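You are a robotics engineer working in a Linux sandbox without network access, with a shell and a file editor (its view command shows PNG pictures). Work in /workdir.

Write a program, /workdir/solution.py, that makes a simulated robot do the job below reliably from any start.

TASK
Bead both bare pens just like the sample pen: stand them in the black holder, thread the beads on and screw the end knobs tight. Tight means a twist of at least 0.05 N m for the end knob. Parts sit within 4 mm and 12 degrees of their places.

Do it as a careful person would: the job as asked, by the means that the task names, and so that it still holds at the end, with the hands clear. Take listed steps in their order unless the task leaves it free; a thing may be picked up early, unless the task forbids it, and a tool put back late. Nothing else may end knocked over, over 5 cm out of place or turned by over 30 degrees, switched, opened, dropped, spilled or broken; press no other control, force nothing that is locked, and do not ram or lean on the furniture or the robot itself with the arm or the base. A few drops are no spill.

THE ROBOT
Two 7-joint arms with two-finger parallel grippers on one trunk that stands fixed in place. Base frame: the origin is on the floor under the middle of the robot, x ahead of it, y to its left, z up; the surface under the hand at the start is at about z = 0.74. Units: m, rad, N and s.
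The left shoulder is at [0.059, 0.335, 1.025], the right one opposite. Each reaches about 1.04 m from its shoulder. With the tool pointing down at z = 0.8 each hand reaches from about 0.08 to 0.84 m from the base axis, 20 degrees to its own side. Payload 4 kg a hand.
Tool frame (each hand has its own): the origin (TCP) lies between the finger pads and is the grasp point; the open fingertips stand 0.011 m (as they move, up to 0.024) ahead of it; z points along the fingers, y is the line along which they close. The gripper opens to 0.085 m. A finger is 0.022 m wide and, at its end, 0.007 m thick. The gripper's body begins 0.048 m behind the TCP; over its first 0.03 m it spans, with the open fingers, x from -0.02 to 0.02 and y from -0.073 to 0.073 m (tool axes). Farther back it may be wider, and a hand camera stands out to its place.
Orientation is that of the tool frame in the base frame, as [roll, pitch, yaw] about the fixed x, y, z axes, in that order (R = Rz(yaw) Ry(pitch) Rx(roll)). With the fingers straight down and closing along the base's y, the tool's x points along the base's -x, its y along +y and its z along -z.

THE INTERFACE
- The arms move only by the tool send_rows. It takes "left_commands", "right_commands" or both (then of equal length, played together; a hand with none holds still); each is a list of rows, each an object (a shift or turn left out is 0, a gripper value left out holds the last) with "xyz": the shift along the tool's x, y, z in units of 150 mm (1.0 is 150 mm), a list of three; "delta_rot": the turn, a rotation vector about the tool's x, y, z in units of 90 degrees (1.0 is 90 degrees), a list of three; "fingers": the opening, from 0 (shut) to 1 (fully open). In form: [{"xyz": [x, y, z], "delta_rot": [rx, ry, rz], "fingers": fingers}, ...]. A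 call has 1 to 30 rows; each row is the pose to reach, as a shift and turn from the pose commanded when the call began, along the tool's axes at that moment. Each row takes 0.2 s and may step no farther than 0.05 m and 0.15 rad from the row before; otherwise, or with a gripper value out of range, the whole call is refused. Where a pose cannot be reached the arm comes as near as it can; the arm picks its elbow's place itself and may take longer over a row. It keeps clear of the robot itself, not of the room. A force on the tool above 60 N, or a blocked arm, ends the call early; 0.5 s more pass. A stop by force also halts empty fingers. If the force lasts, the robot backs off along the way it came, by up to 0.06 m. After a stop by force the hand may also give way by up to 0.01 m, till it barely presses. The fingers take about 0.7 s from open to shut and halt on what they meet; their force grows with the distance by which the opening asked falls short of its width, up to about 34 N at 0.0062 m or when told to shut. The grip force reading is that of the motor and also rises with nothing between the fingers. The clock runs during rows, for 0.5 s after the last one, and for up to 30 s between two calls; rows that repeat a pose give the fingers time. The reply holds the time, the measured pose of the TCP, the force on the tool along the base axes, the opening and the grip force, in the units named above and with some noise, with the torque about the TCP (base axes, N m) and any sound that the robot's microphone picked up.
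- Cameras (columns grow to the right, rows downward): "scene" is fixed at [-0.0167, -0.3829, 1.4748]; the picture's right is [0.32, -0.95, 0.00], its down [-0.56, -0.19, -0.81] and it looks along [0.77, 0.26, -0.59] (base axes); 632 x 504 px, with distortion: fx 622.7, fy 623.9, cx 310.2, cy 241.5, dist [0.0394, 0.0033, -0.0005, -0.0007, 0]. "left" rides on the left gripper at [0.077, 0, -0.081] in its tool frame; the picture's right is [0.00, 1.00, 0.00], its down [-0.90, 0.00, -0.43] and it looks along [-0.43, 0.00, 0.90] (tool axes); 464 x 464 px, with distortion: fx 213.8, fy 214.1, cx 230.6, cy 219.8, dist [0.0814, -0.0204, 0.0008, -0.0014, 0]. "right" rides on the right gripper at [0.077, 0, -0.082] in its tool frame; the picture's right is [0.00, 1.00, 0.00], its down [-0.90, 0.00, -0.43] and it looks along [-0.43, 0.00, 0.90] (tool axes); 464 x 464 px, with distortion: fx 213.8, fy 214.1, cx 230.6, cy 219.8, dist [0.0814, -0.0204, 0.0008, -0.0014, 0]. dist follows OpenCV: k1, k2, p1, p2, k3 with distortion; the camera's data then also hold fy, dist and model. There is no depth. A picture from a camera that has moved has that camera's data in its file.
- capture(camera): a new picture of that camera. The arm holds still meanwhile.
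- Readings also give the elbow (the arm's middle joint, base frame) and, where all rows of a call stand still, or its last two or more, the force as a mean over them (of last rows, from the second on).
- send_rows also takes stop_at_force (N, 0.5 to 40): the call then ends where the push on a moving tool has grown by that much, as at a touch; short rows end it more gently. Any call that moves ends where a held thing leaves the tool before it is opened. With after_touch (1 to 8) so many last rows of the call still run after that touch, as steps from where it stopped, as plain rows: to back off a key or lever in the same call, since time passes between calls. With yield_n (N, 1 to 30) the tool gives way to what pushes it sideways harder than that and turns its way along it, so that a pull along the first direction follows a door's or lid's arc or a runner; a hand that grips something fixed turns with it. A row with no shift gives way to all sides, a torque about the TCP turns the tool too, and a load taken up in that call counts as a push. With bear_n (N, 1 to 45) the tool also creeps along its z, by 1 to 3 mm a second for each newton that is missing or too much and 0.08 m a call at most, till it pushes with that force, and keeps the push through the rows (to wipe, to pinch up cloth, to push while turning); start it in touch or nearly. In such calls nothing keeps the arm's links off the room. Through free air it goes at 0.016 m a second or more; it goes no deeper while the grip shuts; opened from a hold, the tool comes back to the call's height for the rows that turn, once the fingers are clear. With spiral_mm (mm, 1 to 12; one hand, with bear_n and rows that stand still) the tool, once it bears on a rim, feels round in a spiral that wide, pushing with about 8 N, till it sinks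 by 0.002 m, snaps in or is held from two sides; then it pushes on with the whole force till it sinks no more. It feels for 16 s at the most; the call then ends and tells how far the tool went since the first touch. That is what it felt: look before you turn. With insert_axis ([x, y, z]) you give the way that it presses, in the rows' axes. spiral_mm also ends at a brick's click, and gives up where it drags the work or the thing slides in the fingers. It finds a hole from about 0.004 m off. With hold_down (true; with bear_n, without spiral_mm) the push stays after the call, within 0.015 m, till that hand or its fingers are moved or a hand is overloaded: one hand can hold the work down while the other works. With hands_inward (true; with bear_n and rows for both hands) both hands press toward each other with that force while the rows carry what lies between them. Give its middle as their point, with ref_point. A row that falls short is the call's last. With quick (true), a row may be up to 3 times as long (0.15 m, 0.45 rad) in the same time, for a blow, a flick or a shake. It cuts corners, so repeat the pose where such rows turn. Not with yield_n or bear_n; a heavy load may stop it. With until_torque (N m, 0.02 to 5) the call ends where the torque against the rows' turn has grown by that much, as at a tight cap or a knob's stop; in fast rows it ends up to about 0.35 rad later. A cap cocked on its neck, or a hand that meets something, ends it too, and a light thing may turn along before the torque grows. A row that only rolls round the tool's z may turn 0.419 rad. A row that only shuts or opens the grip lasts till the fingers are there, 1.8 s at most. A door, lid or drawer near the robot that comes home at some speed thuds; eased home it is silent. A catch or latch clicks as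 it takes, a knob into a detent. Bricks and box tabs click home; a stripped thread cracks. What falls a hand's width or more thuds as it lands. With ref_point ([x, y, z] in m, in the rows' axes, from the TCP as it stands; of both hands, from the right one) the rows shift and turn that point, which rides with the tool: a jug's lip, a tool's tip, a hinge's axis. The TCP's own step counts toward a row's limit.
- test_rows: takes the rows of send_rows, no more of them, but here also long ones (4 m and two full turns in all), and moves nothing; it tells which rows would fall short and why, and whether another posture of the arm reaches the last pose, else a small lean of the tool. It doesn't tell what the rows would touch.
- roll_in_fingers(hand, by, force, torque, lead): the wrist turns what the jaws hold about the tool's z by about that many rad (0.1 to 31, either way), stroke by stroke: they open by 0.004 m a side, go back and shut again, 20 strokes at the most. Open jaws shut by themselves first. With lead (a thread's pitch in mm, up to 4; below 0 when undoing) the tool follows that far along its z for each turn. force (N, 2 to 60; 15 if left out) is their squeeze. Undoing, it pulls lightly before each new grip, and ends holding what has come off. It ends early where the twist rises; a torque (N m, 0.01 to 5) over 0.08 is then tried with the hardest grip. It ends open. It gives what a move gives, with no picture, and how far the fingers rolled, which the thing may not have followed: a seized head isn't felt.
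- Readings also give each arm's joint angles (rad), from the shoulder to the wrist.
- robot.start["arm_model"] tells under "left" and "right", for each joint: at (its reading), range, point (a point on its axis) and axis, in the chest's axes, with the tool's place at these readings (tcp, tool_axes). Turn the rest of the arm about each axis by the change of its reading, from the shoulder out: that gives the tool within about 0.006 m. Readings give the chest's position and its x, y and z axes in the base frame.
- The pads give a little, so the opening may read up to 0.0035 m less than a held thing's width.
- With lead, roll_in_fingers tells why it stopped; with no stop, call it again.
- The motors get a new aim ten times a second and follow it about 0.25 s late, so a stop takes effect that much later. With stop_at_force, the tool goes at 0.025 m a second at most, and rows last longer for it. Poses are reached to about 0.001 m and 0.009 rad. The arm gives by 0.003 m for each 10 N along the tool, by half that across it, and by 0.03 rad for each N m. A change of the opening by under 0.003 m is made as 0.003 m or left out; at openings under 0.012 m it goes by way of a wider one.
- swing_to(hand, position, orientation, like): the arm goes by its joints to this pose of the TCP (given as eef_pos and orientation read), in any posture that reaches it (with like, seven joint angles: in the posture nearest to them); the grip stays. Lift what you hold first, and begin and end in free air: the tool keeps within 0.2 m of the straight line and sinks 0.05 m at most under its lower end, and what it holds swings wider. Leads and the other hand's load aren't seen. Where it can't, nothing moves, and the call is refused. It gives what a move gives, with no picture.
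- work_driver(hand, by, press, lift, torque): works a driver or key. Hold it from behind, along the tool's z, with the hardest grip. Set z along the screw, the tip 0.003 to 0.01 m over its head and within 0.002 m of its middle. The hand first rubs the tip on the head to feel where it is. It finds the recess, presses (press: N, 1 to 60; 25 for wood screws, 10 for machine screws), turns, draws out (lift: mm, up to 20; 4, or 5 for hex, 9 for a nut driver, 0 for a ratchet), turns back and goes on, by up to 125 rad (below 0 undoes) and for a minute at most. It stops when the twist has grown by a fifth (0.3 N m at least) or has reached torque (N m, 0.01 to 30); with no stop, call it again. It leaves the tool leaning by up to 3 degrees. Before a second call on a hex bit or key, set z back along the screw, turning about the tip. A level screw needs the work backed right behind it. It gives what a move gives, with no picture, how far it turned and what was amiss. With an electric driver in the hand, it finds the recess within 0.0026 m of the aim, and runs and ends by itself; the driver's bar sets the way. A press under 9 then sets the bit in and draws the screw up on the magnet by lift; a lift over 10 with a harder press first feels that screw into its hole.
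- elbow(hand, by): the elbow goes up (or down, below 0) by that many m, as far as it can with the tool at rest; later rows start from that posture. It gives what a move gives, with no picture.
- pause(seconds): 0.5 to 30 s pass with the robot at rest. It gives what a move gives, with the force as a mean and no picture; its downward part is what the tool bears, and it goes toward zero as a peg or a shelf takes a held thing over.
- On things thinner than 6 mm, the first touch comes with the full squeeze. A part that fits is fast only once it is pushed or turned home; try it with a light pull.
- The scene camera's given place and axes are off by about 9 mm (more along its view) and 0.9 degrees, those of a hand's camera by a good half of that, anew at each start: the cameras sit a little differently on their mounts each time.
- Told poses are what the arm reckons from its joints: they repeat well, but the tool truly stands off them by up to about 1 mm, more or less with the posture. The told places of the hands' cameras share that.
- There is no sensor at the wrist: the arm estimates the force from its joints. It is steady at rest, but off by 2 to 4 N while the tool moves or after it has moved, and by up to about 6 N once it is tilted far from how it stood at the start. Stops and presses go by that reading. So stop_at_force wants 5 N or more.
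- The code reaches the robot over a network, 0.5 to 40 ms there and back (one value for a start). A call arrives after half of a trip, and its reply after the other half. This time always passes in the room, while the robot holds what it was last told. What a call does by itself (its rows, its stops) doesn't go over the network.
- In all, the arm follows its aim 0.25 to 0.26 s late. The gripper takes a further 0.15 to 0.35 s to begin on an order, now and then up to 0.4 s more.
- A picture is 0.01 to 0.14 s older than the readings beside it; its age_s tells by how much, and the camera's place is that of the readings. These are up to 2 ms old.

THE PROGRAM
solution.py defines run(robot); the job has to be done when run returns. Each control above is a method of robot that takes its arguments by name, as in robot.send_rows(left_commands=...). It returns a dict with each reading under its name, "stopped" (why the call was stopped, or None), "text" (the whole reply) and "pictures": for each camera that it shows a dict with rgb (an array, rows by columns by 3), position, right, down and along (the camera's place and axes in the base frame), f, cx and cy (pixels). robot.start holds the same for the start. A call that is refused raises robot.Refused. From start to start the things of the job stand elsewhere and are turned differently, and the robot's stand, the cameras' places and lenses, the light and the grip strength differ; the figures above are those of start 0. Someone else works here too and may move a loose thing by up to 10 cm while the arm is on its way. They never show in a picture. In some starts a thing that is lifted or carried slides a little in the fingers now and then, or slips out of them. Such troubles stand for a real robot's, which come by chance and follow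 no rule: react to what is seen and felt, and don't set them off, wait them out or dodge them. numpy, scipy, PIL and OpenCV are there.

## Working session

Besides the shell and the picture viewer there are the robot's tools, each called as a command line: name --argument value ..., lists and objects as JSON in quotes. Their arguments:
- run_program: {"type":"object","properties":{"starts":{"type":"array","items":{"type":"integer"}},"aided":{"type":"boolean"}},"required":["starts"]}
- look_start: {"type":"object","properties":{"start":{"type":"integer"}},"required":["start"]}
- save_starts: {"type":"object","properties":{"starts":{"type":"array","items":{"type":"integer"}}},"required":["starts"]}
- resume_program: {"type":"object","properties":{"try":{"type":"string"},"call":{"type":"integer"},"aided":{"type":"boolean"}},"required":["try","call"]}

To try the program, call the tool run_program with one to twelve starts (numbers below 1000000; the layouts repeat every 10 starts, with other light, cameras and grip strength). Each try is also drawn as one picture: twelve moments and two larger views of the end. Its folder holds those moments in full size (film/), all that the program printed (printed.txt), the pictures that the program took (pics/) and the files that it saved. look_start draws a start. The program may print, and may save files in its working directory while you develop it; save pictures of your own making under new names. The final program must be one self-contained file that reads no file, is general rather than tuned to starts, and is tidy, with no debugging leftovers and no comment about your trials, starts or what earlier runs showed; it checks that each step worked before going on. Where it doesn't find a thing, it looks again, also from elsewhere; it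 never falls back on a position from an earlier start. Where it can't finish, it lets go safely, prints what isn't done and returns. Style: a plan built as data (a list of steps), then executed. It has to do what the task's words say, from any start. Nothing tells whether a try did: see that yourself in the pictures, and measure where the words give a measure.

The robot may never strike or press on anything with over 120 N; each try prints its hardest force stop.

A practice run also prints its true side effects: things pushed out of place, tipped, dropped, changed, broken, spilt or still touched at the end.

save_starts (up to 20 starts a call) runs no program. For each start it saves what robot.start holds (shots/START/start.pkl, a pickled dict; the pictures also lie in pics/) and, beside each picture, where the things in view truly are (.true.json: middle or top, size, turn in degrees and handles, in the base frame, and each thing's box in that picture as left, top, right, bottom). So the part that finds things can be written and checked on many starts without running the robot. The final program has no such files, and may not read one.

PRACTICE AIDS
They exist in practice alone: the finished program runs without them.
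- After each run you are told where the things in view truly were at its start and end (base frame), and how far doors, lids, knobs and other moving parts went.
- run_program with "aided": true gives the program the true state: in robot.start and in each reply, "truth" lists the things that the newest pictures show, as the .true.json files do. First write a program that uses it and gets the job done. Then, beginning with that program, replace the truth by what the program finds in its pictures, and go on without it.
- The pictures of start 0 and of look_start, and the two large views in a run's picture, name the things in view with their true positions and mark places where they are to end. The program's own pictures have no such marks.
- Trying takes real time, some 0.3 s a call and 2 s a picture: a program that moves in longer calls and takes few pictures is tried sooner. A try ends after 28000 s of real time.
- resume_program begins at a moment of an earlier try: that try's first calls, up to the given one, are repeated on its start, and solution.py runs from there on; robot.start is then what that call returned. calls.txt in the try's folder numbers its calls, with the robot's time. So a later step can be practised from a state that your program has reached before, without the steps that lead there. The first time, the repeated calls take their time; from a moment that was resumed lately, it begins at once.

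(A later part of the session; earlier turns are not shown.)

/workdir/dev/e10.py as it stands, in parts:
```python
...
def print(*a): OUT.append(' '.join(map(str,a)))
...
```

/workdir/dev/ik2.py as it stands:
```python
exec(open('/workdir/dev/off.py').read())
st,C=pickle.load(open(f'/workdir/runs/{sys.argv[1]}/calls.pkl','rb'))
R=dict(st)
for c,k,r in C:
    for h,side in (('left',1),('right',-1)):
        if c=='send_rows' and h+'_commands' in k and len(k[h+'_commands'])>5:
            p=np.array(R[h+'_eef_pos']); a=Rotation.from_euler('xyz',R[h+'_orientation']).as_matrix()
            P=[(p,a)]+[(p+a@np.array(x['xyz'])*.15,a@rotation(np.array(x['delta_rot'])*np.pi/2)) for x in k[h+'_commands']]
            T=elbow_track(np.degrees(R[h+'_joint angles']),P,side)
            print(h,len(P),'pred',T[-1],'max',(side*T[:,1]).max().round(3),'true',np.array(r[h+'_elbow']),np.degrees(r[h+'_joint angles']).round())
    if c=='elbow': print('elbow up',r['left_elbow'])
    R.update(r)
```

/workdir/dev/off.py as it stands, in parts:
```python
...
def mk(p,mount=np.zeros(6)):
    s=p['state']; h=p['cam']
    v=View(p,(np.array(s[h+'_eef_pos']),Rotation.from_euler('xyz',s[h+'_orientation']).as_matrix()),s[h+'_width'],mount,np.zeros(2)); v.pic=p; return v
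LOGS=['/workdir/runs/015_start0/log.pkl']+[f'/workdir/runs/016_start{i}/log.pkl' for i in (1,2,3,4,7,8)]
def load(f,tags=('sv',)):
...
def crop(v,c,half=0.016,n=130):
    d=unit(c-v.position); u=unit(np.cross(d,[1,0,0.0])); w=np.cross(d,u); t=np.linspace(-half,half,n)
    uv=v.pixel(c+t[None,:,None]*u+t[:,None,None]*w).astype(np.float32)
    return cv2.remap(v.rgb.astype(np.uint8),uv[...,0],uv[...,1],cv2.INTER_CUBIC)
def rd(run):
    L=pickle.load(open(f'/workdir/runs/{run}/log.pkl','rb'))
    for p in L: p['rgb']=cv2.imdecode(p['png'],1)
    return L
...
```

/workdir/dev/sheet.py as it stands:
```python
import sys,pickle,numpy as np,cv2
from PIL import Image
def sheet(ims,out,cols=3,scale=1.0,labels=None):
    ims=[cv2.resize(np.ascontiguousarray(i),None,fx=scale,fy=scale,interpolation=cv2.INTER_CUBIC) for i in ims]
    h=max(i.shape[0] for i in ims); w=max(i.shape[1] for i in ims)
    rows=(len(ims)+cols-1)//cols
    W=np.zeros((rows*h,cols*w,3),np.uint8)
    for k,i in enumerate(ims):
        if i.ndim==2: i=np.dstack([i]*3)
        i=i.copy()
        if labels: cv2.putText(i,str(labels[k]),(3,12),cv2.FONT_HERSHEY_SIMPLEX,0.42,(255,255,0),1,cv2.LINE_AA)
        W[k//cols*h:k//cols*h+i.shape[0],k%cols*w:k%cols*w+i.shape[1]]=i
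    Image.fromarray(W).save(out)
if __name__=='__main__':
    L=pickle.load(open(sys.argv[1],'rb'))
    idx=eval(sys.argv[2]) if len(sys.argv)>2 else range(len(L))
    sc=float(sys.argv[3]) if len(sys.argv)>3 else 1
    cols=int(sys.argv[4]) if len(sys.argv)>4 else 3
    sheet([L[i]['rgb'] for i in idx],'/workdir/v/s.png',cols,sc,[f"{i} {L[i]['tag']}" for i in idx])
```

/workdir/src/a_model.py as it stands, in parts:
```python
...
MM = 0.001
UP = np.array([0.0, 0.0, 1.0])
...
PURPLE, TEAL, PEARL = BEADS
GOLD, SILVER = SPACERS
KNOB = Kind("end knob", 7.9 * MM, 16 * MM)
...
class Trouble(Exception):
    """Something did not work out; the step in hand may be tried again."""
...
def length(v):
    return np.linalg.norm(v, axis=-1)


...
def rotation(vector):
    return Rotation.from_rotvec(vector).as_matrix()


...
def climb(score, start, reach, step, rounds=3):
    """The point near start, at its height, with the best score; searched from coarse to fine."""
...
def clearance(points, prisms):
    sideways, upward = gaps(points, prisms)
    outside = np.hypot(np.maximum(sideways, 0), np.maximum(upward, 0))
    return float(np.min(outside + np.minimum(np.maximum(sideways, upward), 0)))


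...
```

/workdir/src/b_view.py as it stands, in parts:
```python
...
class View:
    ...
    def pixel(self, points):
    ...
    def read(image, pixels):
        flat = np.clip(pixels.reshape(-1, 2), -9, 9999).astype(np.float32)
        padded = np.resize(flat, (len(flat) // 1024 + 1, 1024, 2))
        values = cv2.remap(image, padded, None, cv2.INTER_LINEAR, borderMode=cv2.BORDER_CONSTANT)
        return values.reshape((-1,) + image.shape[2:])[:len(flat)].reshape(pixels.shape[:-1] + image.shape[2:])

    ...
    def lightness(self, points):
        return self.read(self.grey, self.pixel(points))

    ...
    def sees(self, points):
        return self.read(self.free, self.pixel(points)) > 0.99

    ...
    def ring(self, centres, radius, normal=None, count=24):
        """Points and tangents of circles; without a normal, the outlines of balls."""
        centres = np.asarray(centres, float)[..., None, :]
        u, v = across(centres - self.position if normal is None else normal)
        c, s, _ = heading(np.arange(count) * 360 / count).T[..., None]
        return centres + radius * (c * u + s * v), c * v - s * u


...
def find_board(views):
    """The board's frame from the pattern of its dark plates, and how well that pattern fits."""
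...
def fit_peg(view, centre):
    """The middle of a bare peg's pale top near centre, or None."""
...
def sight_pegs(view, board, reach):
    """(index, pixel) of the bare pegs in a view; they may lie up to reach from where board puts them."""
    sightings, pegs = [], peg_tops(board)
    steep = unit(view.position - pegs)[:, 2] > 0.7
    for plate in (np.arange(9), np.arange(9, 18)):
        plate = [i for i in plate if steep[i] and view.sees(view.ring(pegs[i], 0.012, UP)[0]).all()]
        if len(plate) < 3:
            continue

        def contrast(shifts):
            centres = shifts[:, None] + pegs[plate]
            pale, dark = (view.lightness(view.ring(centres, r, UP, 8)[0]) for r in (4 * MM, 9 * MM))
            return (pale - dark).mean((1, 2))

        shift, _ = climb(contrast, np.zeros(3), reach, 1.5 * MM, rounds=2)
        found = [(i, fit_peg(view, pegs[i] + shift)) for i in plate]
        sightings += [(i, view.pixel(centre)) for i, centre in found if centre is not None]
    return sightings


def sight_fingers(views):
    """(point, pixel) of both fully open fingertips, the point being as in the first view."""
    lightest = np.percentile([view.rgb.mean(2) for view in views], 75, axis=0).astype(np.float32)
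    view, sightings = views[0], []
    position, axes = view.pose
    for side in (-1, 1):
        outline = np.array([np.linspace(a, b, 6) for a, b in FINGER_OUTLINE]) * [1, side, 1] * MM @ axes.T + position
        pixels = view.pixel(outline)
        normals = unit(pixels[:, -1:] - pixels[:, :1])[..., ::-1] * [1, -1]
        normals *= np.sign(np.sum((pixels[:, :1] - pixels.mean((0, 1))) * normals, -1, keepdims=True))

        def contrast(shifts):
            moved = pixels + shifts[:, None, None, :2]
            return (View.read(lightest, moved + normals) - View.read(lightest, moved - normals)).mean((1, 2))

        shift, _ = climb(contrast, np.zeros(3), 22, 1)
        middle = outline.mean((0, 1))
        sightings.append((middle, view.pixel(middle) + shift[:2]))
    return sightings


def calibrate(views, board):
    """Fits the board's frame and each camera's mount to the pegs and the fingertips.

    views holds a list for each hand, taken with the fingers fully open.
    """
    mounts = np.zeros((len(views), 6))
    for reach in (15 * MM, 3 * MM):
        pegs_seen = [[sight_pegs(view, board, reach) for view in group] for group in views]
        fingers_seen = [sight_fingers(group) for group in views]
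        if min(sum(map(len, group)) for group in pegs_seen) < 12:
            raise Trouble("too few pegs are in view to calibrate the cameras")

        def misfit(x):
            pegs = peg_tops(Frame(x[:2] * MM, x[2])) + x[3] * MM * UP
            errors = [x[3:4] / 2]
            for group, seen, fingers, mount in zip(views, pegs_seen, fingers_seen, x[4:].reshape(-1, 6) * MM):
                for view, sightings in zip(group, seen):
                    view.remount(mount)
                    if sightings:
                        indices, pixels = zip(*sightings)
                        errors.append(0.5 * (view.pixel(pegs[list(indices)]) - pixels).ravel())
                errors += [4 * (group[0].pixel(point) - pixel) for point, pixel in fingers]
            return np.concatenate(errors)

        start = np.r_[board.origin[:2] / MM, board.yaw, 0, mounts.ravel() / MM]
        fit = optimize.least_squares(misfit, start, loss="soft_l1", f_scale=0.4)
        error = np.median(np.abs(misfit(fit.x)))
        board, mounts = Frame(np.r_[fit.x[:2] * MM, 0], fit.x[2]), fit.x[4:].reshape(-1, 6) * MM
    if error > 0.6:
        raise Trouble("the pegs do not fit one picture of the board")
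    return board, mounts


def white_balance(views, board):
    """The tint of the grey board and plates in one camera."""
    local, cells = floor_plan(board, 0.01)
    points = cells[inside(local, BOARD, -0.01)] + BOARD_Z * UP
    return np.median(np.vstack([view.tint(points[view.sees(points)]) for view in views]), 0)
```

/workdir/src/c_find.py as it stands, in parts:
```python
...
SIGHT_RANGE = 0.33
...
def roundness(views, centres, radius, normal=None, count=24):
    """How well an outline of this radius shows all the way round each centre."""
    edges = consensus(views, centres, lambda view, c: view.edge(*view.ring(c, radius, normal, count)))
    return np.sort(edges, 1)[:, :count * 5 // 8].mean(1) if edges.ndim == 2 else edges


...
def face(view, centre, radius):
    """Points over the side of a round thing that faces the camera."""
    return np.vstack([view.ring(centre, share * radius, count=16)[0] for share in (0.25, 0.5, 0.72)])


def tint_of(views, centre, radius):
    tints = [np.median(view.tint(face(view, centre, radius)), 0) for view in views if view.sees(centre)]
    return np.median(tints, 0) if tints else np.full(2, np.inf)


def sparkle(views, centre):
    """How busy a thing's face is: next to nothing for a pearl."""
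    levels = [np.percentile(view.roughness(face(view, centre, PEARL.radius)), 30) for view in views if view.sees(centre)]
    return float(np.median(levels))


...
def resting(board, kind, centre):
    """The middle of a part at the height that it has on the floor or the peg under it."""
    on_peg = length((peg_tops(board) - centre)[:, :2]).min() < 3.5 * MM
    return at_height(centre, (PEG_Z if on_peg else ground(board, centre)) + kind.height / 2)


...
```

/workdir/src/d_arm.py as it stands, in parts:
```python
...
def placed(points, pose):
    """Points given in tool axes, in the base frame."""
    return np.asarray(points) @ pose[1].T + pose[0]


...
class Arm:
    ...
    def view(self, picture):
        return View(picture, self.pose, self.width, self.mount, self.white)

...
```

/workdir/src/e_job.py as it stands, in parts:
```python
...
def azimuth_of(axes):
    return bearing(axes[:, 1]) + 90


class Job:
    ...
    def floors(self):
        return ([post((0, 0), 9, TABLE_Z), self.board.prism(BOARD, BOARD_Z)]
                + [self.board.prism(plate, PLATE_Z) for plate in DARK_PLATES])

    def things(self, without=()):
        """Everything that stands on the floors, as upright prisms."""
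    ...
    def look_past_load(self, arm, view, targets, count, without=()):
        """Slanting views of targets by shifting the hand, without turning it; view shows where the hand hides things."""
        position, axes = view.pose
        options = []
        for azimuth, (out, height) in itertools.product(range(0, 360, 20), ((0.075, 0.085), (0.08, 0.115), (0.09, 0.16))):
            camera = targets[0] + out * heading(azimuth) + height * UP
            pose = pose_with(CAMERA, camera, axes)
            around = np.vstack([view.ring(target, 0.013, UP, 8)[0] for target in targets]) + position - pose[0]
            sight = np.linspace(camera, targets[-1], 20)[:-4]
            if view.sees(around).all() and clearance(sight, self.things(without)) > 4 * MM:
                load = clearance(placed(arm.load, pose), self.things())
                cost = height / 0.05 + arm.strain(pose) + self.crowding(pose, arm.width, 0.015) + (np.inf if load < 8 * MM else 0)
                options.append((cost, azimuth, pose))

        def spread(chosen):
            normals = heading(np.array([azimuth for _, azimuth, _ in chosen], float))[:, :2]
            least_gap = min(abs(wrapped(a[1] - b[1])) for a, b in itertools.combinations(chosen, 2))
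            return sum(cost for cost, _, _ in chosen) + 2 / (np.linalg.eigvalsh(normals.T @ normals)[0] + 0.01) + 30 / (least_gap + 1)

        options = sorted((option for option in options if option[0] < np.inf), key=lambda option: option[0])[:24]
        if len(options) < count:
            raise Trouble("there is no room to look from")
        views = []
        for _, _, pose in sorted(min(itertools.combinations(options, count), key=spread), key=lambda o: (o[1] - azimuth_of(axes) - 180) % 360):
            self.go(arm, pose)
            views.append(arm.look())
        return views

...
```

run_program --starts '[0,9]' --aided true

```text
start 0: the program ran to its end; ended at 60 s after 42 calls; force stops 0; side effects: none; picture: runs/020_start0/film.png
truly, at the start (base frame, m): pen holder middle [0.83, -0.025, 0.77], turned 100.0 degrees; bare pen middle [0.621, -0.008, 0.772], turned -2.0 degrees; purple rhinestone bead middle [0.765, 0.101, 0.756], turned 57.0 degrees; silver spacer middle [0.741, 0.217, 0.761], turned 178.0 degrees; pearl bead middle [0.653, -0.175, 0.761], turned 165.0 degrees; gold spacer middle [0.625, 0.122, 0.761], turned 178.0 degrees; teal rhinestone bead middle [0.611, -0.325, 0.748], turned 110.0 degrees; bare pen middle [0.675, -0.009, 0.772], turned -2.0 degrees; purple rhinestone bead middle [0.616, 0.296, 0.748], turned -53.0 degrees; silver spacer middle [0.727, -0.239, 0.761], turned 178.0 degrees; pearl bead middle [0.722, 0.088, 0.756], turned 131.0 degrees; gold spacer middle [0.671, -0.237, 0.761], turned 178.0 degrees; teal rhinestone bead middle [0.698, 0.177, 0.761], turned 93.0 degrees; end knob middle [0.687, -0.14, 0.761], turned 134.0 degrees; end knob middle [0.546, 0.083, 0.748], turned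 -150.0 degrees; pink rhinestone bead middle [0.684, 0.218, 0.765], turned 178.0 degrees
truly, at the end (base frame, m): pen holder middle [0.83, -0.025, 0.77], turned 100.0 degrees; bare pen middle [0.621, -0.008, 0.772], turned -2.0 degrees; purple rhinestone bead middle [0.765, 0.101, 0.756], turned 57.0 degrees; silver spacer middle [0.741, 0.217, 0.761], turned 178.0 degrees; pearl bead middle [0.653, -0.175, 0.761], turned 165.0 degrees; gold spacer middle [0.625, 0.122, 0.761], turned 178.0 degrees; teal rhinestone bead middle [0.611, -0.325, 0.748], turned 110.0 degrees; bare pen middle [0.675, -0.009, 0.772], turned -2.0 degrees; purple rhinestone bead middle [0.616, 0.296, 0.748], turned -53.0 degrees; silver spacer middle [0.727, -0.239, 0.761], turned 178.0 degrees; pearl bead middle [0.722, 0.088, 0.756], turned 131.0 degrees; gold spacer middle [0.671, -0.237, 0.761], turned 178.0 degrees; teal rhinestone bead middle [0.698, 0.177, 0.761], turned 93.0 degrees; end knob middle [0.687, -0.14, 0.761], turned 134.0 degrees; end knob middle [0.546, 0.083, 0.748], turned -150.0 degrees; pink rhinestone bead middle [0.684, 0.218, 0.765], turned 178.0 degrees
rings
    self.board, mounts = calibrate(views, self.board)
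                         ~~~~~~~~~^^^^^^^^^^^^^^^^^^^
  File "solution.py", line 482, in calibrate
    raise Trouble("too few pegs are in view to calibrate the cameras")
<run_path>.Trouble: too few pegs are in view to calibrate the cameras

real 38

start 9: the program ran to its end; ended at 135 s after 85 calls; force stops 0; side effects: pn pen is still touched; picture: runs/020_start9/film.png
truly, at the start (base frame, m): pen holder middle [0.812, 0.082, 0.77], turned 42.0 degrees; bare pen middle [0.595, 0.075, 0.772], turned 0.0 degrees; purple rhinestone bead middle [0.699, 0.19, 0.761], turned 102.0 degrees; silver spacer middle [0.709, 0.303, 0.761], turned 180.0 degrees; pearl bead middle [0.535, -0.047, 0.748], turned -91.0 degrees; gold spacer middle [0.595, 0.205, 0.761], turned 180.0 degrees; teal rhinestone bead middle [0.66, -0.239, 0.748], turned -151.0 degrees; bare pen middle [0.65, 0.075, 0.772], turned 0.0 degrees; purple rhinestone bead middle [0.554, 0.368, 0.748], turned -80.0 degrees; silver spacer middle [0.709, -0.153, 0.761], turned 180.0 degrees; pearl bead middle [0.652, 0.205, 0.765], turned 180.0 degrees; gold spacer middle [0.652, -0.153, 0.761], turned 180.0 degrees; teal rhinestone bead middle [0.709, 0.254, 0.765], turned 180.0 degrees; end knob middle [0.814, -0.049, 0.756], turned 23.0 degrees; end knob middle [0.537, 0.297, 0.748], turned 127.0 degrees; black rhinestone bead middle [0.595, -0.055, 0.765], turned 180.0 degrees
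truly, at the end (base frame, m): pen holder middle [0.786, 0.079, 0.77], turned 37.0 degrees; bare pen middle [0.736, -0.022, 0.823], turned -30.0 degrees; silver spacer middle [0.709, 0.303, 0.761], turned 180.0 degrees; pearl bead middle [0.535, -0.047, 0.748], turned -91.0 degrees; gold spacer middle [0.595, 0.205, 0.761], turned 180.0 degrees; teal rhinestone bead middle [0.66, -0.239, 0.748], turned -151.0 degrees; bare pen middle [0.65, 0.074, 0.772], turned 0.0 degrees; purple rhinestone bead middle [0.554, 0.368, 0.748], turned -80.0 degrees; silver spacer middle [0.709, -0.153, 0.761], turned 180.0 degrees; gold spacer middle [0.652, -0.153, 0.761], turned 180.0 degrees; end knob middle [0.814, -0.049, 0.756], turned 23.0 degrees; end knob middle [0.537, 0.297, 0.748], turned 127.0 degrees; blue rhinestone bead middle [0.709, -0.055, 0.765], turned 180.0 degrees; pen parts board middle [0.69, 0.075, 0.744], turned -90.0 degrees; bead peg plate middle [0.652, -0.104, 0.755], turned -90.0 degrees; black rhinestone bead middle [0.595, -0.055, 0.765], turned 180.0 degrees
The sample reads, from the collar up: purple bead, silver spacer, pearl bead, gold spacer, teal bead
, line 1128, in go
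    arm.travel(pose, self.floors() + self.things(), width)
    ~~~~~~~~~~^^^^^^^^^^^^^^^^^^^^^^^^^^^^^^^^^^^^^^^^^^^^
  File "solution.py", line 993, in travel
    raise Trouble(f"the {self.name} arm fell short of its goal")
<run_path>.Trouble: the left arm fell short of its goal

real 102
```

```bash
cd /workdir && grep -v '^  ' runs/020_start9/notes.txt | cut -c1-700; python3 dev/ik2.py 020_start9 | tail -22; python3 - <<'E'
exec(open('/workdir/dev/off.py').read())
L=rd('020_start0')
sheet([p['rgb'] for p in L[:20]],'/workdir/v/s.png',5,0.6,[f"{i} {p['cam']}" for i,p in enumerate(L[:20])])
E
```

```text
 113.5 #28 STEP stand pen 1 in the holder
 118.1 #29 pen hover 1.41 [-0.1   3.19  0.04] 1.01
 134.8 #30 Traceback (most recent call last):
<run_path>.Trouble: the left arm fell short of its goal

right 14 pred [ 0.324 -0.367  1.351] max 0.367 true [ 0.321 -0.37   1.352] [ -7.  39. -23.  86.   1.  50.  59.]
right 15 pred [ 0.247 -0.286  1.399] max 0.36 true [ 0.245 -0.288  1.401] [ 14.  27.   5. 111.  -2.  38.  -9.]
right 7 pred [ 0.247 -0.217  1.383] max 0.271 true [ 0.253 -0.216  1.381] [ 32.  32.   6. 101.  -1.  43. -27.]
right 7 pred [ 0.254 -0.141  1.344] max 0.198 true [ 0.261 -0.14   1.342] [ 45.  41.   6.  83.  -1.  53. -39.]
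right 8 pred [ 0.179 -0.107  1.358] max 0.146 true [ 0.185 -0.095  1.351] [ 63.  39.  34. 113.  15.   6. -56.]
right 7 pred [ 0.287 -0.154  1.329] max 0.154 true [ 0.296 -0.147  1.321] [ 39.  45.   6.  85.  17.  22. -35.]
right 11 pred [ 0.277 -0.147  1.333] max 0.15 true [ 0.282 -0.145  1.331] [ 41.  43.  14.  77.   4.  52. -59.]
right 9 pred [ 0.3   -0.282  1.367] max 0.282 true [ 0.307 -0.286  1.363] [ 11.  36.   2. 103.  12.  16. -22.]
right 9 pred [ 0.13  -0.343  1.44 ] max 0.343 true [ 0.135 -0.344  1.439] [ -6.  10.  -8. 104.   2.  51.  -3.]
left 12 pred [0.309 0.56  1.279] max 0.56 true [0.315 0.557 1.271] [-41.  55. -38. 104.  20. -24.  34.]
elbow up [0.34, 0.4682, 1.3072]
left 8 pred [0.399 0.514 1.199] max 0.514 true [0.399 0.509 1.198] [-27.  66. -19. 106.  49. -61.   4.]
left 8 pred [0.449 0.351 1.184] max 0.484 true [0.451 0.358 1.178] [ -3.  69. -30. 113. -12. -84.  28.]
left 24 pred [0.372 0.238 1.29 ] max 0.384 true [0.387 0.239 1.273] [ 17.  54.  13.  57. -13.  61.  11.]
left 17 pred [0.168 0.314 1.431] max 0.314 true [0.178 0.315 1.428] [ 11.  16.  42. 100. -21.  56.  39.]
right 22 pred [ 0.413 -0.248  1.238] max 0.345 true [ 0.415 -0.247  1.234] [ 14.  60. -19.  71.   9.   7.  14.]
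right 7 pred [ 0.414 -0.238  1.231] max 0.244 true [ 0.413 -0.236  1.233] [ 16.  61. -17.  78.   8.  -1.  13.]
right 20 pred [ 0.131 -0.35   1.439] max 0.373 true [ 0.134 -0.353  1.438] [-13.  11. -16. 105.   5.  50.  -4.]
left 14 pred [0.335 0.211 1.318] max 0.307 true [0.344 0.208 1.31 ] [ 24.  47.  23.  85. -43.  25.  37.]
left 19 pred [0.314 0.058 1.214] max 0.098 true [0.322 0.055 1.207] [47. 64. 31. 51. -1. 84. 62.]
left 23 pred [0.397 0.422 1.261] max 0.422 true [0.419 0.417 1.226] [-12.  62. -48. 101. -18. -32.  58.]
left 11 pred [0.458 0.352 1.16 ] max 0.394 true [0.455 0.354 1.167] [ -2.  71. -47.  99. -17. -43.  57.]
```

View /workdir/runs/020_start9/film.png

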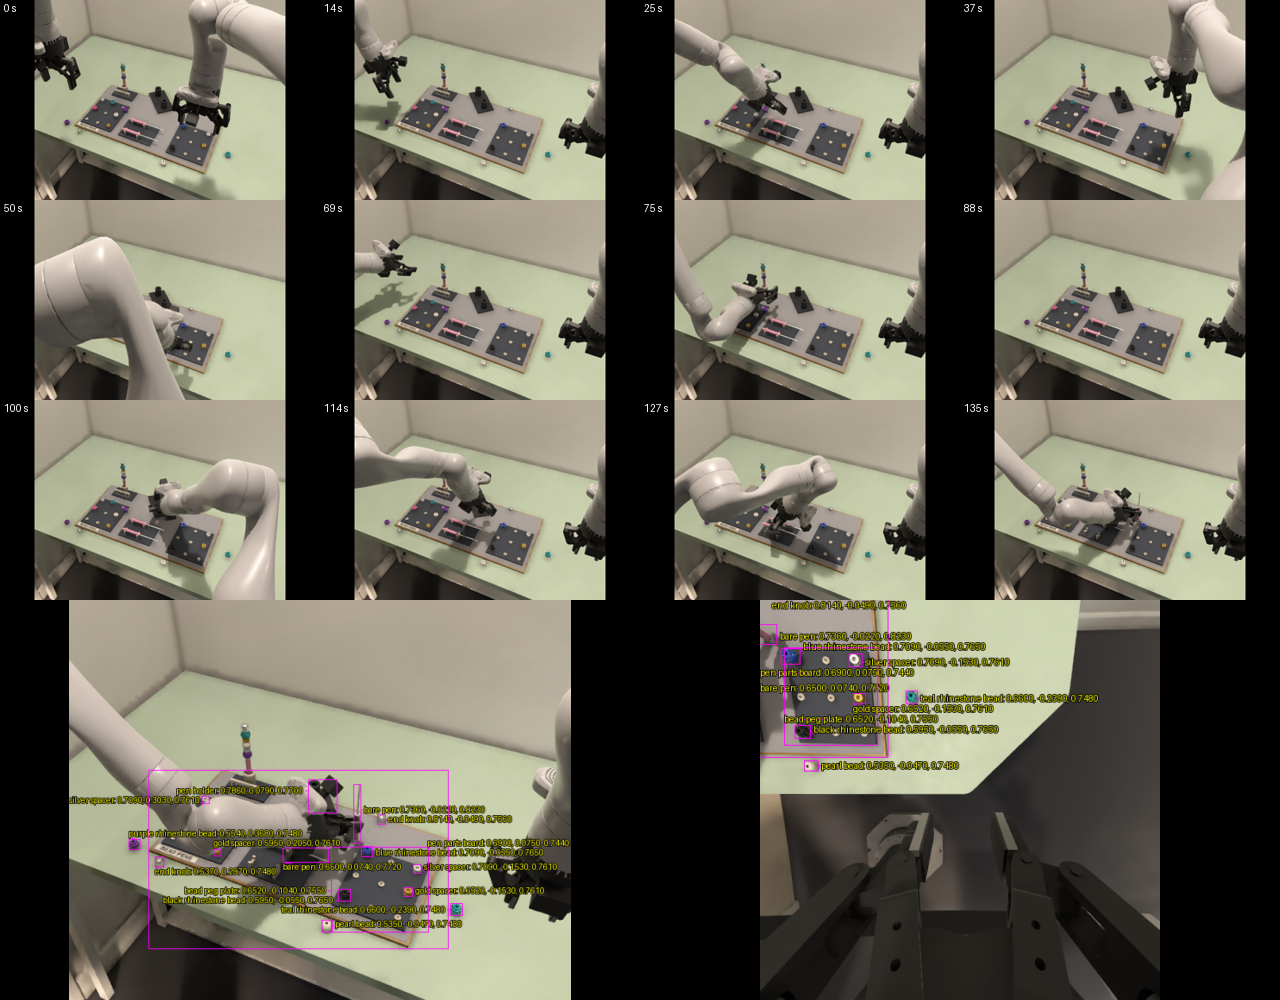

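```bash
cd /workdir && cut -c1-700 runs/020_start9/notes.txt | head -8; python3 - <<'E'
exec(open('/workdir/dev/off.py').read())
st,C=pickle.load(open('/workdir/runs/020_start9/calls.pkl','rb'))
R=dict(st)
for i,(c,k,r) in enumerate(C):
    if i>len(C)-4 and c=='send_rows':
        h='left'; p=np.array(R[h+'_eef_pos']); a=Rotation.from_euler('xyz',R[h+'_orientation']).as_matrix()
        x=k['left_commands'][-1]; g=(p+a@np.array(x['xyz'])*.15,a@rotation(np.array(x['delta_rot'])*np.pi/2))
        print(g[0],azimuth_of(g[1]),g[1][:,2],r['left_eef_pos'],r['left_ft_force'], r['clock'])
    R.update(r)
print(C[-1][2]['text'])
st,C=pickle.load(open('/workdir/runs/020_start0/calls.pkl','rb'))
print([(c,len(k.get('left_commands',k.get('right_commands',[]))),r.get('left_width'),r.get('right_width')) for c,k,r in C if c!='capture'])
E
```

```text
   0.0 #0 STEP find the board and the parts
  58.3 #20 stock [('purple', 0.59, 0.554, 0.368, 0.748), ('purple', 0.48, 0.699, 0.19, 0.761), ('teal b', 0.62, 0.661, -0.24, 0.748), ('teal b', 0.49, 0.709, 0.253, 0.765), ('gold s', 0.64, 0.653, -0.154, 0.761), ('gold s', 0.64, 0.595, 0.204, 0.761), ('silver', 1.16, 0.709, 0.302, 0.761), ('silver', 1.11, 0.652, 0.204, 0.761), ('pearl ', 0.59, 0.71, -0.154, 0.765), ('pearl ', 0.55, 0.536, -0.048, 0.748), ('end kn', 0.2, 0.536, 0.297, 0.748), ('end kn', 0.14, 0.814, -0.049, 0.756), ('other ', 0.47, 0.71, -0.057, 0.765), ('other ', 0.39, 0.653, 0.303, 0.765), ('other ', 0.0, 0.596, -0.056, 0.765)] 2 [[0.783, 0.055, 0.792], [0.844, 0.108, 0.792]]
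  58.3 #20 STEP read the sample pen
  75.3 #22 STEP see that the holder stands firm
 113.5 #28 STEP stand pen 1 in the holder
 118.1 #29 pen hover 1.41 [-0.1   3.19  0.04] 1.01
 134.8 #30 Traceback (most recent call last):
  File "solution.py", line 1703, in run
[0.744 0.061 0.871] -29.99999999999997 [ 0.756 -0.436 -0.488] [0.7444, 0.0608, 0.8704] [1.0, -4.5, 0.7] 132.1
[ 0.722 -0.013  0.8  ] -30.302189430735424 [ 0.752 -0.438 -0.492] [0.7218, -0.0141, 0.8072] [-0.7, -1.3, 10.0] 134.8
clock: 134.8
left_eef_pos: [0.7218, -0.0141, 0.8072]
left_orientation: [-3.135, -1.063, -0.536]
left_ft_force: [-0.7, -1.3, 10.0]
left_mean force: [-1.21, -1.02, 9.73]
left_wrist_torque: [0.27, 0.6, 0.25]
left_width: 0.0108
left_grasp_force: 42.6
left_joint angles: [-0.042, 1.237, -0.826, 1.721, -0.291, -0.75, 0.995]
left_elbow: [0.4551, 0.3541, 1.167]
right_eef_pos: [0.5005, -0.3265, 1.0085]
right_orientation: [3.14, -0.271, 0.009]
right_ft_force: [0.5, 0.1, -0.2]
right_mean force: [0.35, 0.27, -0.11]
right_wrist_torque: [0.0, 0.07, -0.14]
right_width: 0.0405
right_grasp_force: 0.0
right_joint angles: [-0.227, 0.188, -0.276, 1.826, 0.077, 0.866, -0.07]
right_elbow: [0.134, -0.3531, 1.438]
left joints allow a turn about the tool's z of: [5.411, -5.585]
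chest position: [-0.0, 0.0, 1.0248]
chest axes: [[1.0, 0.0, 0.0003], [0.0, 1.0, 0.0], [-0.0003, 0.0, 1.0]]
[('send_rows', 30, 0.0851, 0.0851), ('send_rows', 2, 0.0851, 0.0851), ('send_rows', 11, 0.0851, 0.0851), ('send_rows', 13, 0.0851, 0.0851), ('send_rows', 14, 0.0851, 0.0851), ('send_rows', 6, 0.0851, 0.0851), ('send_rows', 6, 0.0851, 0.0851), ('send_rows', 7, 0.0851, 0.0851), ('send_rows', 6, 0.0851, 0.0851), ('send_rows', 10, 0.0851, 0.0851), ('send_rows', 8, 0.0851, 0.0851), ('send_rows', 9, 0.0851, 0.0851), ('send_rows', 24, 0.0851, 0.0851), ('send_rows', 13, 0.0851, 0.0851), ('send_rows', 15, 0.0851, 0.0851), ('send_rows', 6, 0.0851, 0.0851), ('send_rows', 6, 0.0851, 0.0851), ('send_rows', 7, 0.0851, 0.0851), ('send_rows', 6, 0.0851, 0.0851), ('send_rows', 10, 0.0851, 0.0851), ('send_rows', 8, 0.0851, 0.0851), ('send_rows', 9, 0.0851, 0.0851)]
```

View /workdir/v/s.png

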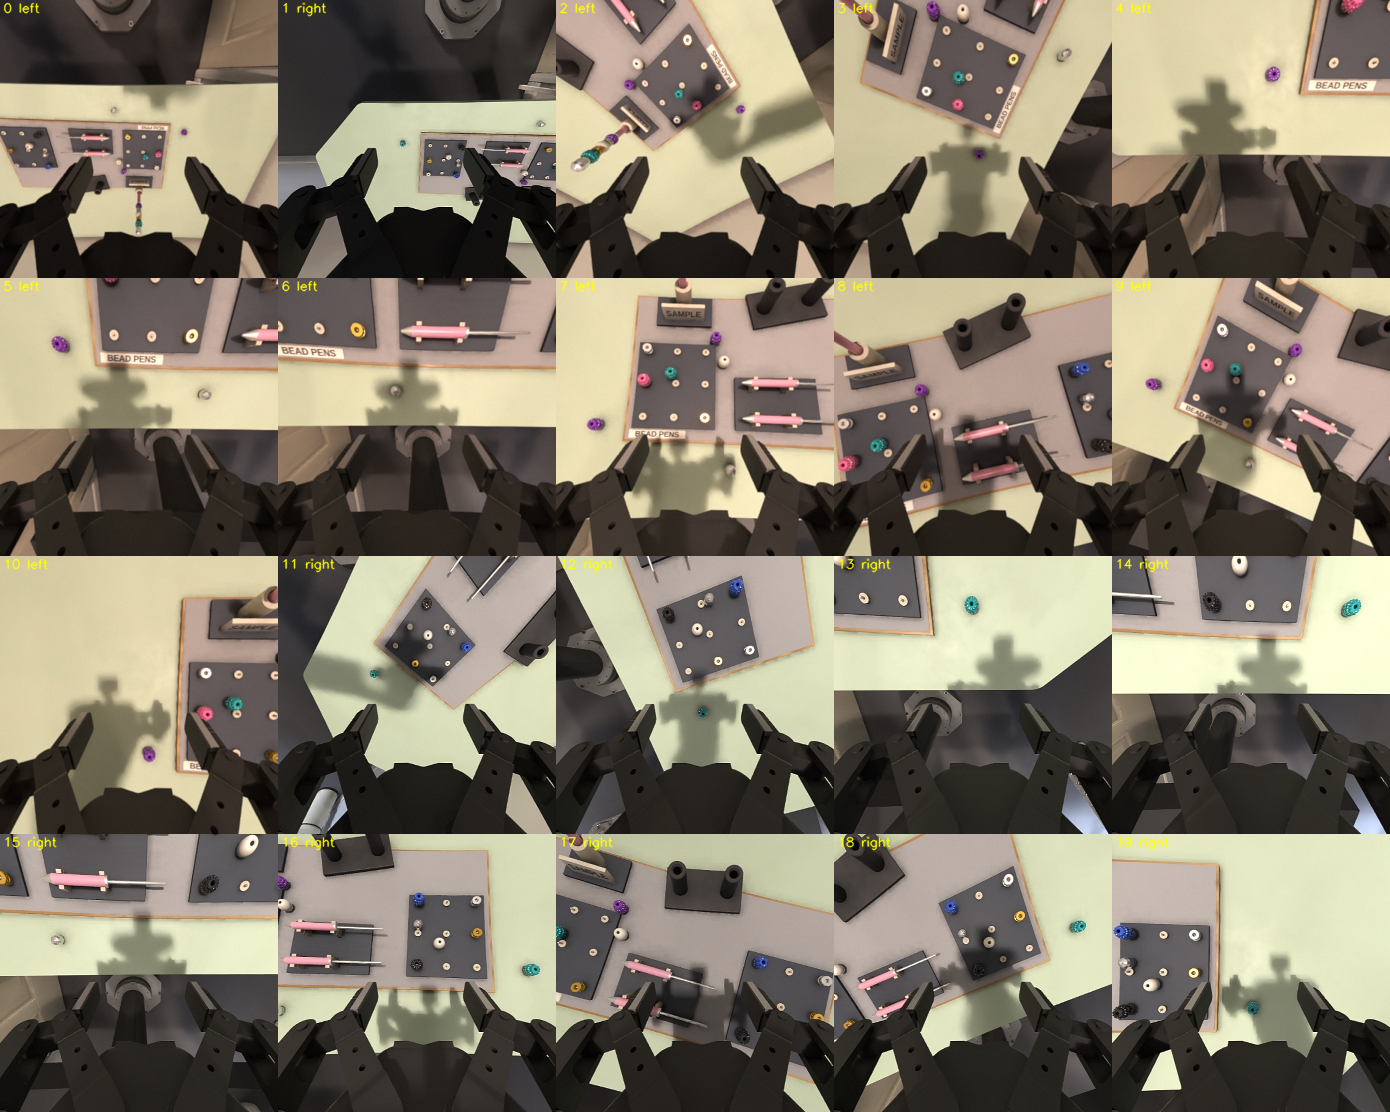

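```bash
cd /workdir && cat > dev/t13.py <<'E'
exec(open('/workdir/dev/off.py').read())
L=rd(sys.argv[1])[:20]
V=[[mk(p) for p in L if p['cam']==h] for h in ('left','right')]
b,fit=find_board([V[0][0],V[1][0]]); print(b,fit)
for g in V:
    print([len(sight_pegs(v,b,15*MM)) for v in g]); print([(px-g[0].pixel(pt)) for pt,px in sight_fingers(g)])
try:
    b,m=calibrate(V,b); print(b,m/MM)
except Trouble as t: print(t)
for g in V:
    print([len(sight_pegs(v,b,3*MM)) for v in g],[len(sight_pegs(v,b,15*MM)) for v in g])
E
python3 dev/t13.py 020_start0; python3 dev/t13.py 017_start0
```

```text
Frame(origin=array([ 0.706, -0.008,  0.753]), yaw=np.float64(-3.0)) 0.57640141248703
[6, 6, 6, 0, 2, 0, 6, 0, 6, 2]
[array([ 2.333, -1.222]), array([-0.333, -0.111])]
[4, 2, 1, 0, 0, 0, 2, 0, 2, 0]
[array([ 15.889, -16.667]), array([  0.   , -16.444])]
too few pegs are in view to calibrate the cameras
[6, 6, 6, 0, 2, 0, 6, 0, 6, 2] [6, 6, 6, 0, 2, 0, 6, 0, 6, 2]
[4, 0, 0, 0, 0, 0, 0, 0, 0, 0] [4, 2, 1, 0, 0, 0, 2, 0, 2, 0]
Frame(origin=array([ 0.706, -0.008,  0.753]), yaw=np.float64(-3.0)) 0.5760546326637268
[6, 6, 6, 0, 2, 0, 6, 0, 6, 2]
[array([ 2.333, -0.889]), array([-0.333,  0.   ])]
[4, 2, 3, 0, 0, 0, 2, 0, 2, 0]
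[array([ 15.889, -16.667]), array([  0.   , -16.556])]
Frame(origin=array([ 0.716, -0.01 ,  0.   ]), yaw=np.float64(-1.7662352058314863)) [[ -0.339  -0.255  -1.905  -1.329  -2.379  -3.688]
 [ -4.251   6.372 -11.727  -4.245  -2.36    3.569]]
[6, 6, 6, 0, 2, 0, 6, 3, 6, 2] [6, 6, 6, 0, 2, 0, 6, 2, 6, 2]
[4, 5, 5, 0, 2, 0, 5, 3, 5, 3] [4, 5, 5, 0, 2, 0, 5, 3, 5, 0]
```

```bash
cd /workdir && python3 - <<'E'
s=open('src/b_view.py').read()
old=s[s.index("        def contrast(shifts):\n            centres = shifts[:, None] + pegs[plate]"):s.index("        sightings += [(i, view.pixel(centre))")]
new='''        def contrast(centres):
            pale, dark = (view.lightness(view.ring(centres, r, UP, 8)[0]) for r in (4 * MM, 9 * MM))
            return (pale - dark).mean(-1)

        shift, _ = climb(lambda shifts: contrast(shifts[:, None] + pegs[plate]).mean(1), np.zeros(3), reach, 1.5 * MM, rounds=2)
        found = [(i, fit_peg(view, climb(contrast, pegs[i] + shift, reach / 4, MM, rounds=1)[0])) for i in plate]
'''
s=s.replace(old,new)
s=s.replace("""    for reach in (15 * MM, 3 * MM):
        pegs_seen = [[sight_pegs(view, board, reach) for view in group] for group in views]
        fingers_seen = [sight_fingers(group) for group in views]
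        if min(sum(map(len, group)) for group in pegs_seen) < 12:
            raise Trouble("too few pegs are in view to calibrate the cameras")
""","""    for reach in (18 * MM, 12 * MM, 3 * MM):
        pegs_seen = [[sight_pegs(view, board, reach) for view in group] for group in views]
        fingers_seen = [sight_fingers(group) for group in views]
""")
s=s.replace("""    if error > 0.6:
        raise Trouble("the pegs do not fit one picture of the board")""","""    if error > 0.6 or min(sum(map(len, group)) for group in pegs_seen) < 12:
        raise Trouble("the cameras cannot be calibrated on the pegs")""")
s=s.replace("shift, _ = climb(contrast, np.zeros(3), 22, 1)","shift, _ = climb(contrast, np.zeros(3), 30, 1)")
open('src/b_view.py','w').write(s)
s=open('src/e_job.py').read()
s=s.replace("load = clearance(placed(arm.load, pose), self.things())","load = clearance(placed(arm.load, pose), self.things() + self.floors())")
open('src/e_job.py','w').write(s)
E
time python3 dev/t13.py 020_start0;  python3 dev/t13.py 020_start9; python3 - <<'E'
exec(open('/workdir/dev/off.py').read())
for f in LOGS[:4]:
    L=pickle.load(open(f,'rb')); print([p['tag'] for p in L if not p['tag'].startswith('sv')])
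E
```

```text
Frame(origin=array([ 0.706, -0.008,  0.753]), yaw=np.float64(-3.0)) 0.57640141248703
[6, 6, 6, 0, 2, 0, 6, 0, 6, 2]
[array([ 2.333, -1.222]), array([-0.333, -0.111])]
[4, 3, 2, 0, 0, 0, 3, 0, 3, 0]
[array([ 15.889, -16.667]), array([  0.   , -16.444])]
Frame(origin=array([ 0.716, -0.01 ,  0.   ]), yaw=np.float64(-1.7750419450697377)) [[ -0.24    0.012  -1.951  -0.146  -3.074  -3.681]
 [ -4.141   6.367 -11.952  -4.856  -2.945   3.49 ]]
[6, 6, 6, 0, 2, 0, 6, 3, 6, 2] [6, 6, 6, 0, 2, 0, 6, 2, 6, 2]
[4, 5, 4, 0, 2, 0, 5, 3, 5, 3] [4, 5, 4, 0, 2, 0, 5, 2, 5, 3]
Frame(origin=array([0.682, 0.072, 0.753]), yaw=np.float64(-1.5)) 0.7720860838890076
[4, 4, 4, 0, 2, 0, 4, 0, 4, 1]
[array([-1.444, -1.667]), array([ 1.556, -1.556])]
[5, 5, 5, 0, 2, 0, 4, 0, 5, 2]
[array([ 6.667, -2.889]), array([ 1.333, -4.222])]
Frame(origin=array([0.69 , 0.074, 0.   ]), yaw=np.float64(0.07193282840863603)) [[-0.169  1.344  1.929  1.313  0.494 -1.06 ]
 [-1.634  1.823 -4.05   6.412 -1.609  8.327]]
[4, 4, 4, 0, 2, 0, 4, 1, 4, 1] [4, 4, 4, 0, 2, 0, 4, 0, 4, 1]
[5, 5, 5, 0, 2, 0, 5, 2, 5, 2] [5, 5, 5, 0, 2, 0, 5, 0, 5, 2]
['start', 'start', 'start', 'part end knob 0', 'part end knob 0', 'part end knob 0', 'part end knob 0', 'part end knob 0', 'part end knob 0', 'part end knob 0', 'part end knob 0', 'part end knob 0', 'hand -20 0.085', 'hand -20 0.02', 'hand -110 0.02', 'hand -110 0.085', 'hand 70 0.035']
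['start', 'start', 'start', 'part teal rhinestone bead 112', 'part teal rhinestone bead 112', 'part teal rhinestone bead 112', 'part teal rhinestone bead 112', 'part end knob 0', 'part end knob 0', 'part end knob 0', 'part end knob 0', 'part end knob 0', 'part end knob 0', 'part end knob 0', 'part end knob 0', 'part end knob 0']
['start', 'start', 'start', 'part pearl bead 111', 'part pearl bead 111', 'part pearl bead 111', 'part pearl bead 111', 'part end knob 0', 'part end knob 0', 'part end knob 0', 'part end knob 0', 'part end knob 0', 'part end knob 0', 'part end knob 0', 'part end knob 0']
['start', 'start', 'start', 'part pearl bead 83', 'part pearl bead 83', 'part pearl bead 83', 'part pearl bead 83', 'part end knob 2', 'part end knob 2', 'part end knob 2', 'part end knob 2', 'part end knob 2', 'part end knob 90', 'part end knob 90', 'part end knob 90', 'part end knob 90']
real	0m2.608s
user	0m2.670s
sys	0m0.120s
```

```bash
cd /workdir && cat >> dev/off.py <<'E'
def survey_of(run):
    """calibrated survey views, board, truth for a new-format log"""
    L=rd(run); S=[p for p in L if 'get_bearings' in p['tag']]
    V=[[mk(p) for p in S if p['cam']==h] for h in ('left','right')]
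    b,fit=find_board([V[0][0],V[1][0]]); b,m=calibrate(V,b)
    for g in V:
        w=white_balance(g,b)
        for v in g: v.white=w
    seen={}
    for p in S:
        for x in p['state'].get('truth',[]): seen[(x['name'],)+tuple(np.round(x['centre'],2))]=x
    return b,V[0][1:]+V[1][1:],list(seen.values())
E
cat > dev/t14.py <<'E'
exec(open('/workdir/dev/off.py').read())
D=[load(f) for f in LOGS]+[survey_of(r) for r in ('020_start0','020_start9')]
for k,(b,V,T) in enumerate(D):
    for t in T:
        if not any(w in t['name'] for w in ('pearl','silver','knob')): continue
        c=np.array(t['centre']); near=[v for v in V if v.sees(c) and length(v.position-c)<SIGHT_RANGE]
        out=[]
        cp=resting(b,PEARL,c); cs=resting(b,SILVER,c)
        out.append(climb(lambda x:roundness(near,x,PEARL.radius),cp,2*MM,MM,2)[1])
        out.append(climb(lambda x:roundness(near,x,KNOB.radius),cp,2*MM,MM,2)[1])
        out.append(climb(lambda x:roundness(near,x,7.9*MM),cs,2*MM,MM,2)[1])
        out.append(climb(lambda x:roundness(near,x,7.2*MM,UP),cs+4*MM*UP,2*MM,MM,2)[1])
        print(k,t['name'][:6],int(t['tilt']),round(c[2],3),len(near),np.array(out).round(2),'spark',round(sparkle(near,c),3),'tint',tint_of(near,c,KNOB.radius).round(2),'light',np.median([np.median(v.lightness(face(v,c,8*MM)))-v.light for v in near]).round(2))
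E
python3 dev/t14.py | sort -k2,2 -s
```

```text
0 end kn 0 0.761 9 [0.21 0.24 0.21 0.27] spark 0.095 tint [-0.01 -0.  ] light -0.3
0 end kn 0 0.748 5 [0.25 0.27 0.19 0.21] spark 0.056 tint [-0.01 -0.05] light -0.2
1 end kn 0 0.756 4 [0.07 0.08 0.05 0.06] spark 0.047 tint [-0.02  0.01] light -0.11
1 end kn 0 0.748 6 [0.14 0.18 0.16 0.17] spark 0.049 tint [-0.01 -0.01] light -0.1
2 end kn 0 0.756 7 [0.12 0.12 0.12 0.08] spark 0.044 tint [-0.01  0.  ] light -0.2
2 end kn 0 0.748 7 [0.16 0.16 0.14 0.14] spark 0.056 tint [-0.01 -0.03] light -0.19
2 end kn 1 0.748 5 [0.01 0.01 0.01 0.01] spark 0.009 tint [-0.08 -0.14] light 0.01
2 end kn 0 0.748 7 [0.01 0.01 0.01 0.01] spark 0.009 tint [-0.08 -0.14] light 0.02
3 end kn 2 0.756 10 [0.18 0.21 0.17 0.22] spark 0.077 tint [-0.02  0.02] light -0.17
3 end kn 90 0.748 4 [0.14 0.15 0.13 0.1 ] spark 0.045 tint [-0.   -0.05] light -0.06
4 end kn 0 0.756 6 [0.16 0.16 0.13 0.11] spark 0.04 tint [-0.02  0.02] light -0.12
4 end kn 0 0.748 7 [0.18 0.21 0.18 0.17] spark 0.06 tint [-0.02 -0.02] light -0.12
5 end kn 0 0.761 9 [0.3  0.37 0.28 0.34] spark 0.079 tint [-0.01  0.  ] light -0.13
5 end kn 0 0.748 6 [0.19 0.21 0.15 0.16] spark 0.049 tint [-0.   -0.02] light -0.11
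6 end kn 69 0.761 8 [0.21 0.24 0.18 0.17] spark 0.092 tint [-0.03  0.02] light -0.09
6 end kn 0 0.756 6 [0.13 0.16 0.14 0.14] spark 0.073 tint [-0.02 -0.01] light -0.11
7 end kn 0 0.761 6 [0.19 0.23 0.22 0.29] spark 0.104 tint [-0.01 -0.  ] light -0.33
7 end kn 0 0.748 6 [0.25 0.31 0.22 0.21] spark 0.062 tint [-0.   -0.05] light -0.3
8 end kn 0 0.756 4 [0.14 0.15 0.11 0.07] spark 0.046 tint [-0.01 -0.  ] light -0.2
8 end kn 0 0.748 6 [0.25 0.28 0.21 0.2 ] spark 0.054 tint [-0.   -0.04] light -0.18
0 pearl  0 0.761 8 [0.6  0.49 0.35 0.39] spark 0.066 tint [ 0.02 -0.07] light 0.02
0 pearl  0 0.756 9 [0.42 0.36 0.25 0.32] spark 0.061 tint [ 0.   -0.07] light 0.05
1 pearl  0 0.748 6 [0.35 0.31 0.23 0.26] spark 0.055 tint [ 0.01 -0.07] light 0.08
1 pearl  0 0.761 9 [0.53 0.44 0.32 0.3 ] spark 0.048 tint [ 0.   -0.05] light 0.08
2 pearl  0 0.748 6 [0.37 0.27 0.21 0.22] spark 0.05 tint [ 0.01 -0.08] light -0.07
2 pearl  111 0.762 9 [0.57 0.38 0.27 0.24] spark 0.029 tint [ 0.01 -0.07] light 0.15
3 pearl  0 0.756 6 [0.15 0.14 0.11 0.14] spark 0.054 tint [ 0.02 -0.09] light 0.04
3 pearl  83 0.762 9 [0.6  0.35 0.3  0.17] spark 0.037 tint [-0.01 -0.05] light 0.27
4 pearl  0 0.748 5 [0.31 0.25 0.18 0.18] spark 0.054 tint [-0.   -0.05] light 0.1
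4 pearl  180 0.756 7 [0.39 0.29 0.23 0.23] spark 0.055 tint [ 0.02 -0.07] light 0.06
5 pearl  0 0.756 7 [0.19 0.14 0.11 0.1 ] spark 0.046 tint [ 0.02 -0.08] light 0.02
5 pearl  97 0.757 11 [0.5  0.33 0.2  0.18] spark 0.034 tint [ 0.02 -0.08] light 0.1
6 pearl  0 0.748 6 [0.31 0.21 0.22 0.16] spark 0.069 tint [ 0.01 -0.06] light -0.05
6 pearl  0 0.761 9 [0.56 0.33 0.26 0.2 ] spark 0.059 tint [-0.   -0.06] light 0.14
7 pearl  0 0.761 7 [0.61 0.49 0.38 0.37] spark 0.057 tint [ 0.   -0.07] light 0.01
7 pearl  0 0.756 6 [0.47 0.42 0.3  0.35] spark 0.062 tint [-0.02 -0.07] light 0.07
8 pearl  0 0.748 7 [0.32 0.3  0.24 0.29] spark 0.053 tint [ 0.01 -0.08] light 0.08
8 pearl  0 0.765 5 [0.65 0.53 0.41 0.39] spark 0.054 tint [ 0.01 -0.07] light 0.1
0 silver 0 0.761 7 [0.41 0.47 0.56 0.62] spark 0.094 tint [-0.04 -0.03] light -0.02
0 silver 0 0.761 7 [0.4  0.46 0.52 0.66] spark 0.123 tint [-0.01 -0.01] light -0.05
1 silver 0 0.761 7 [0.38 0.45 0.56 0.56] spark 0.092 tint [-0.02 -0.02] light -0.01
1 silver 0 0.761 7 [0.44 0.48 0.58 0.63] spark 0.09 tint [-0.03 -0.01] light 0.08
2 silver 0 0.761 7 [0.44 0.5  0.6  0.64] spark 0.086 tint [-0.01 -0.03] light 0.06
2 silver 0 0.761 7 [0.43 0.51 0.54 0.59] spark 0.092 tint [-0.01 -0.02] light 0.13
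3 silver 0 0.761 7 [0.41 0.47 0.58 0.6 ] spark 0.096 tint [-0.02 -0.02] light 0.08
3 silver 0 0.761 7 [0.39 0.44 0.57 0.59] spark 0.108 tint [-0.02 -0.03] light 0.17
4 silver 0 0.761 7 [0.41 0.47 0.52 0.59] spark 0.096 tint [-0.02 -0.01] light 0.11
4 silver 0 0.761 7 [0.42 0.47 0.52 0.55] spark 0.098 tint [-0.02 -0.  ] light 0.15
5 silver 0 0.761 7 [0.43 0.48 0.59 0.59] spark 0.099 tint [-0.01 -0.03] light 0.16
5 silver 0 0.761 7 [0.4  0.48 0.56 0.61] spark 0.116 tint [-0.01 -0.02] light 0.18
6 silver 0 0.761 7 [0.43 0.49 0.53 0.59] spark 0.086 tint [-0.01 -0.02] light 0.02
6 silver 0 0.761 7 [0.39 0.44 0.55 0.54] spark 0.113 tint [-0.01 -0.01] light 0.1
7 silver 0 0.761 6 [0.42 0.49 0.55 0.59] spark 0.088 tint [-0.04 -0.01] light 0.05
7 silver 0 0.761 6 [0.39 0.44 0.49 0.62] spark 0.102 tint [-0.02 -0.01] light -0.01
8 silver 0 0.761 5 [0.46 0.51 0.57 0.65] spark 0.105 tint [-0.03 -0.01] light 0.11
8 silver 0 0.761 6 [0.42 0.49 0.55 0.63] spark 0.082 tint [-0.03 -0.  ] light 0.08
```

```bash
cd /workdir && cat > dev/t15.py <<'E'
exec(open('/workdir/dev/off.py').read())
ims=[];lab=[]
for k,f in enumerate(LOGS):
    b,V,T=load(f,('part end',))
    for v in V:
        K=[t for t in v.pic['state']['truth'] if t['name']=='end knob']
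        if not K: continue
        t=min(K,key=lambda t:length(v.pixel(t['centre'])-[232,200])+3000*length(v.position-t['centre']))
        c=np.array(t['centre']); d=v.position-c
        ims.append(crop(v,c,0.014,140)); lab.append(f"{k} t{t['tilt']:.0f} e{np.degrees(np.arcsin(d[2]/length(d))):.0f} {length(d)*1000:.0f}")
sheet(ims,'/workdir/v/s.png',11,1,lab); print(len(ims))
E
python3 dev/t15.py
```

```text
61
```

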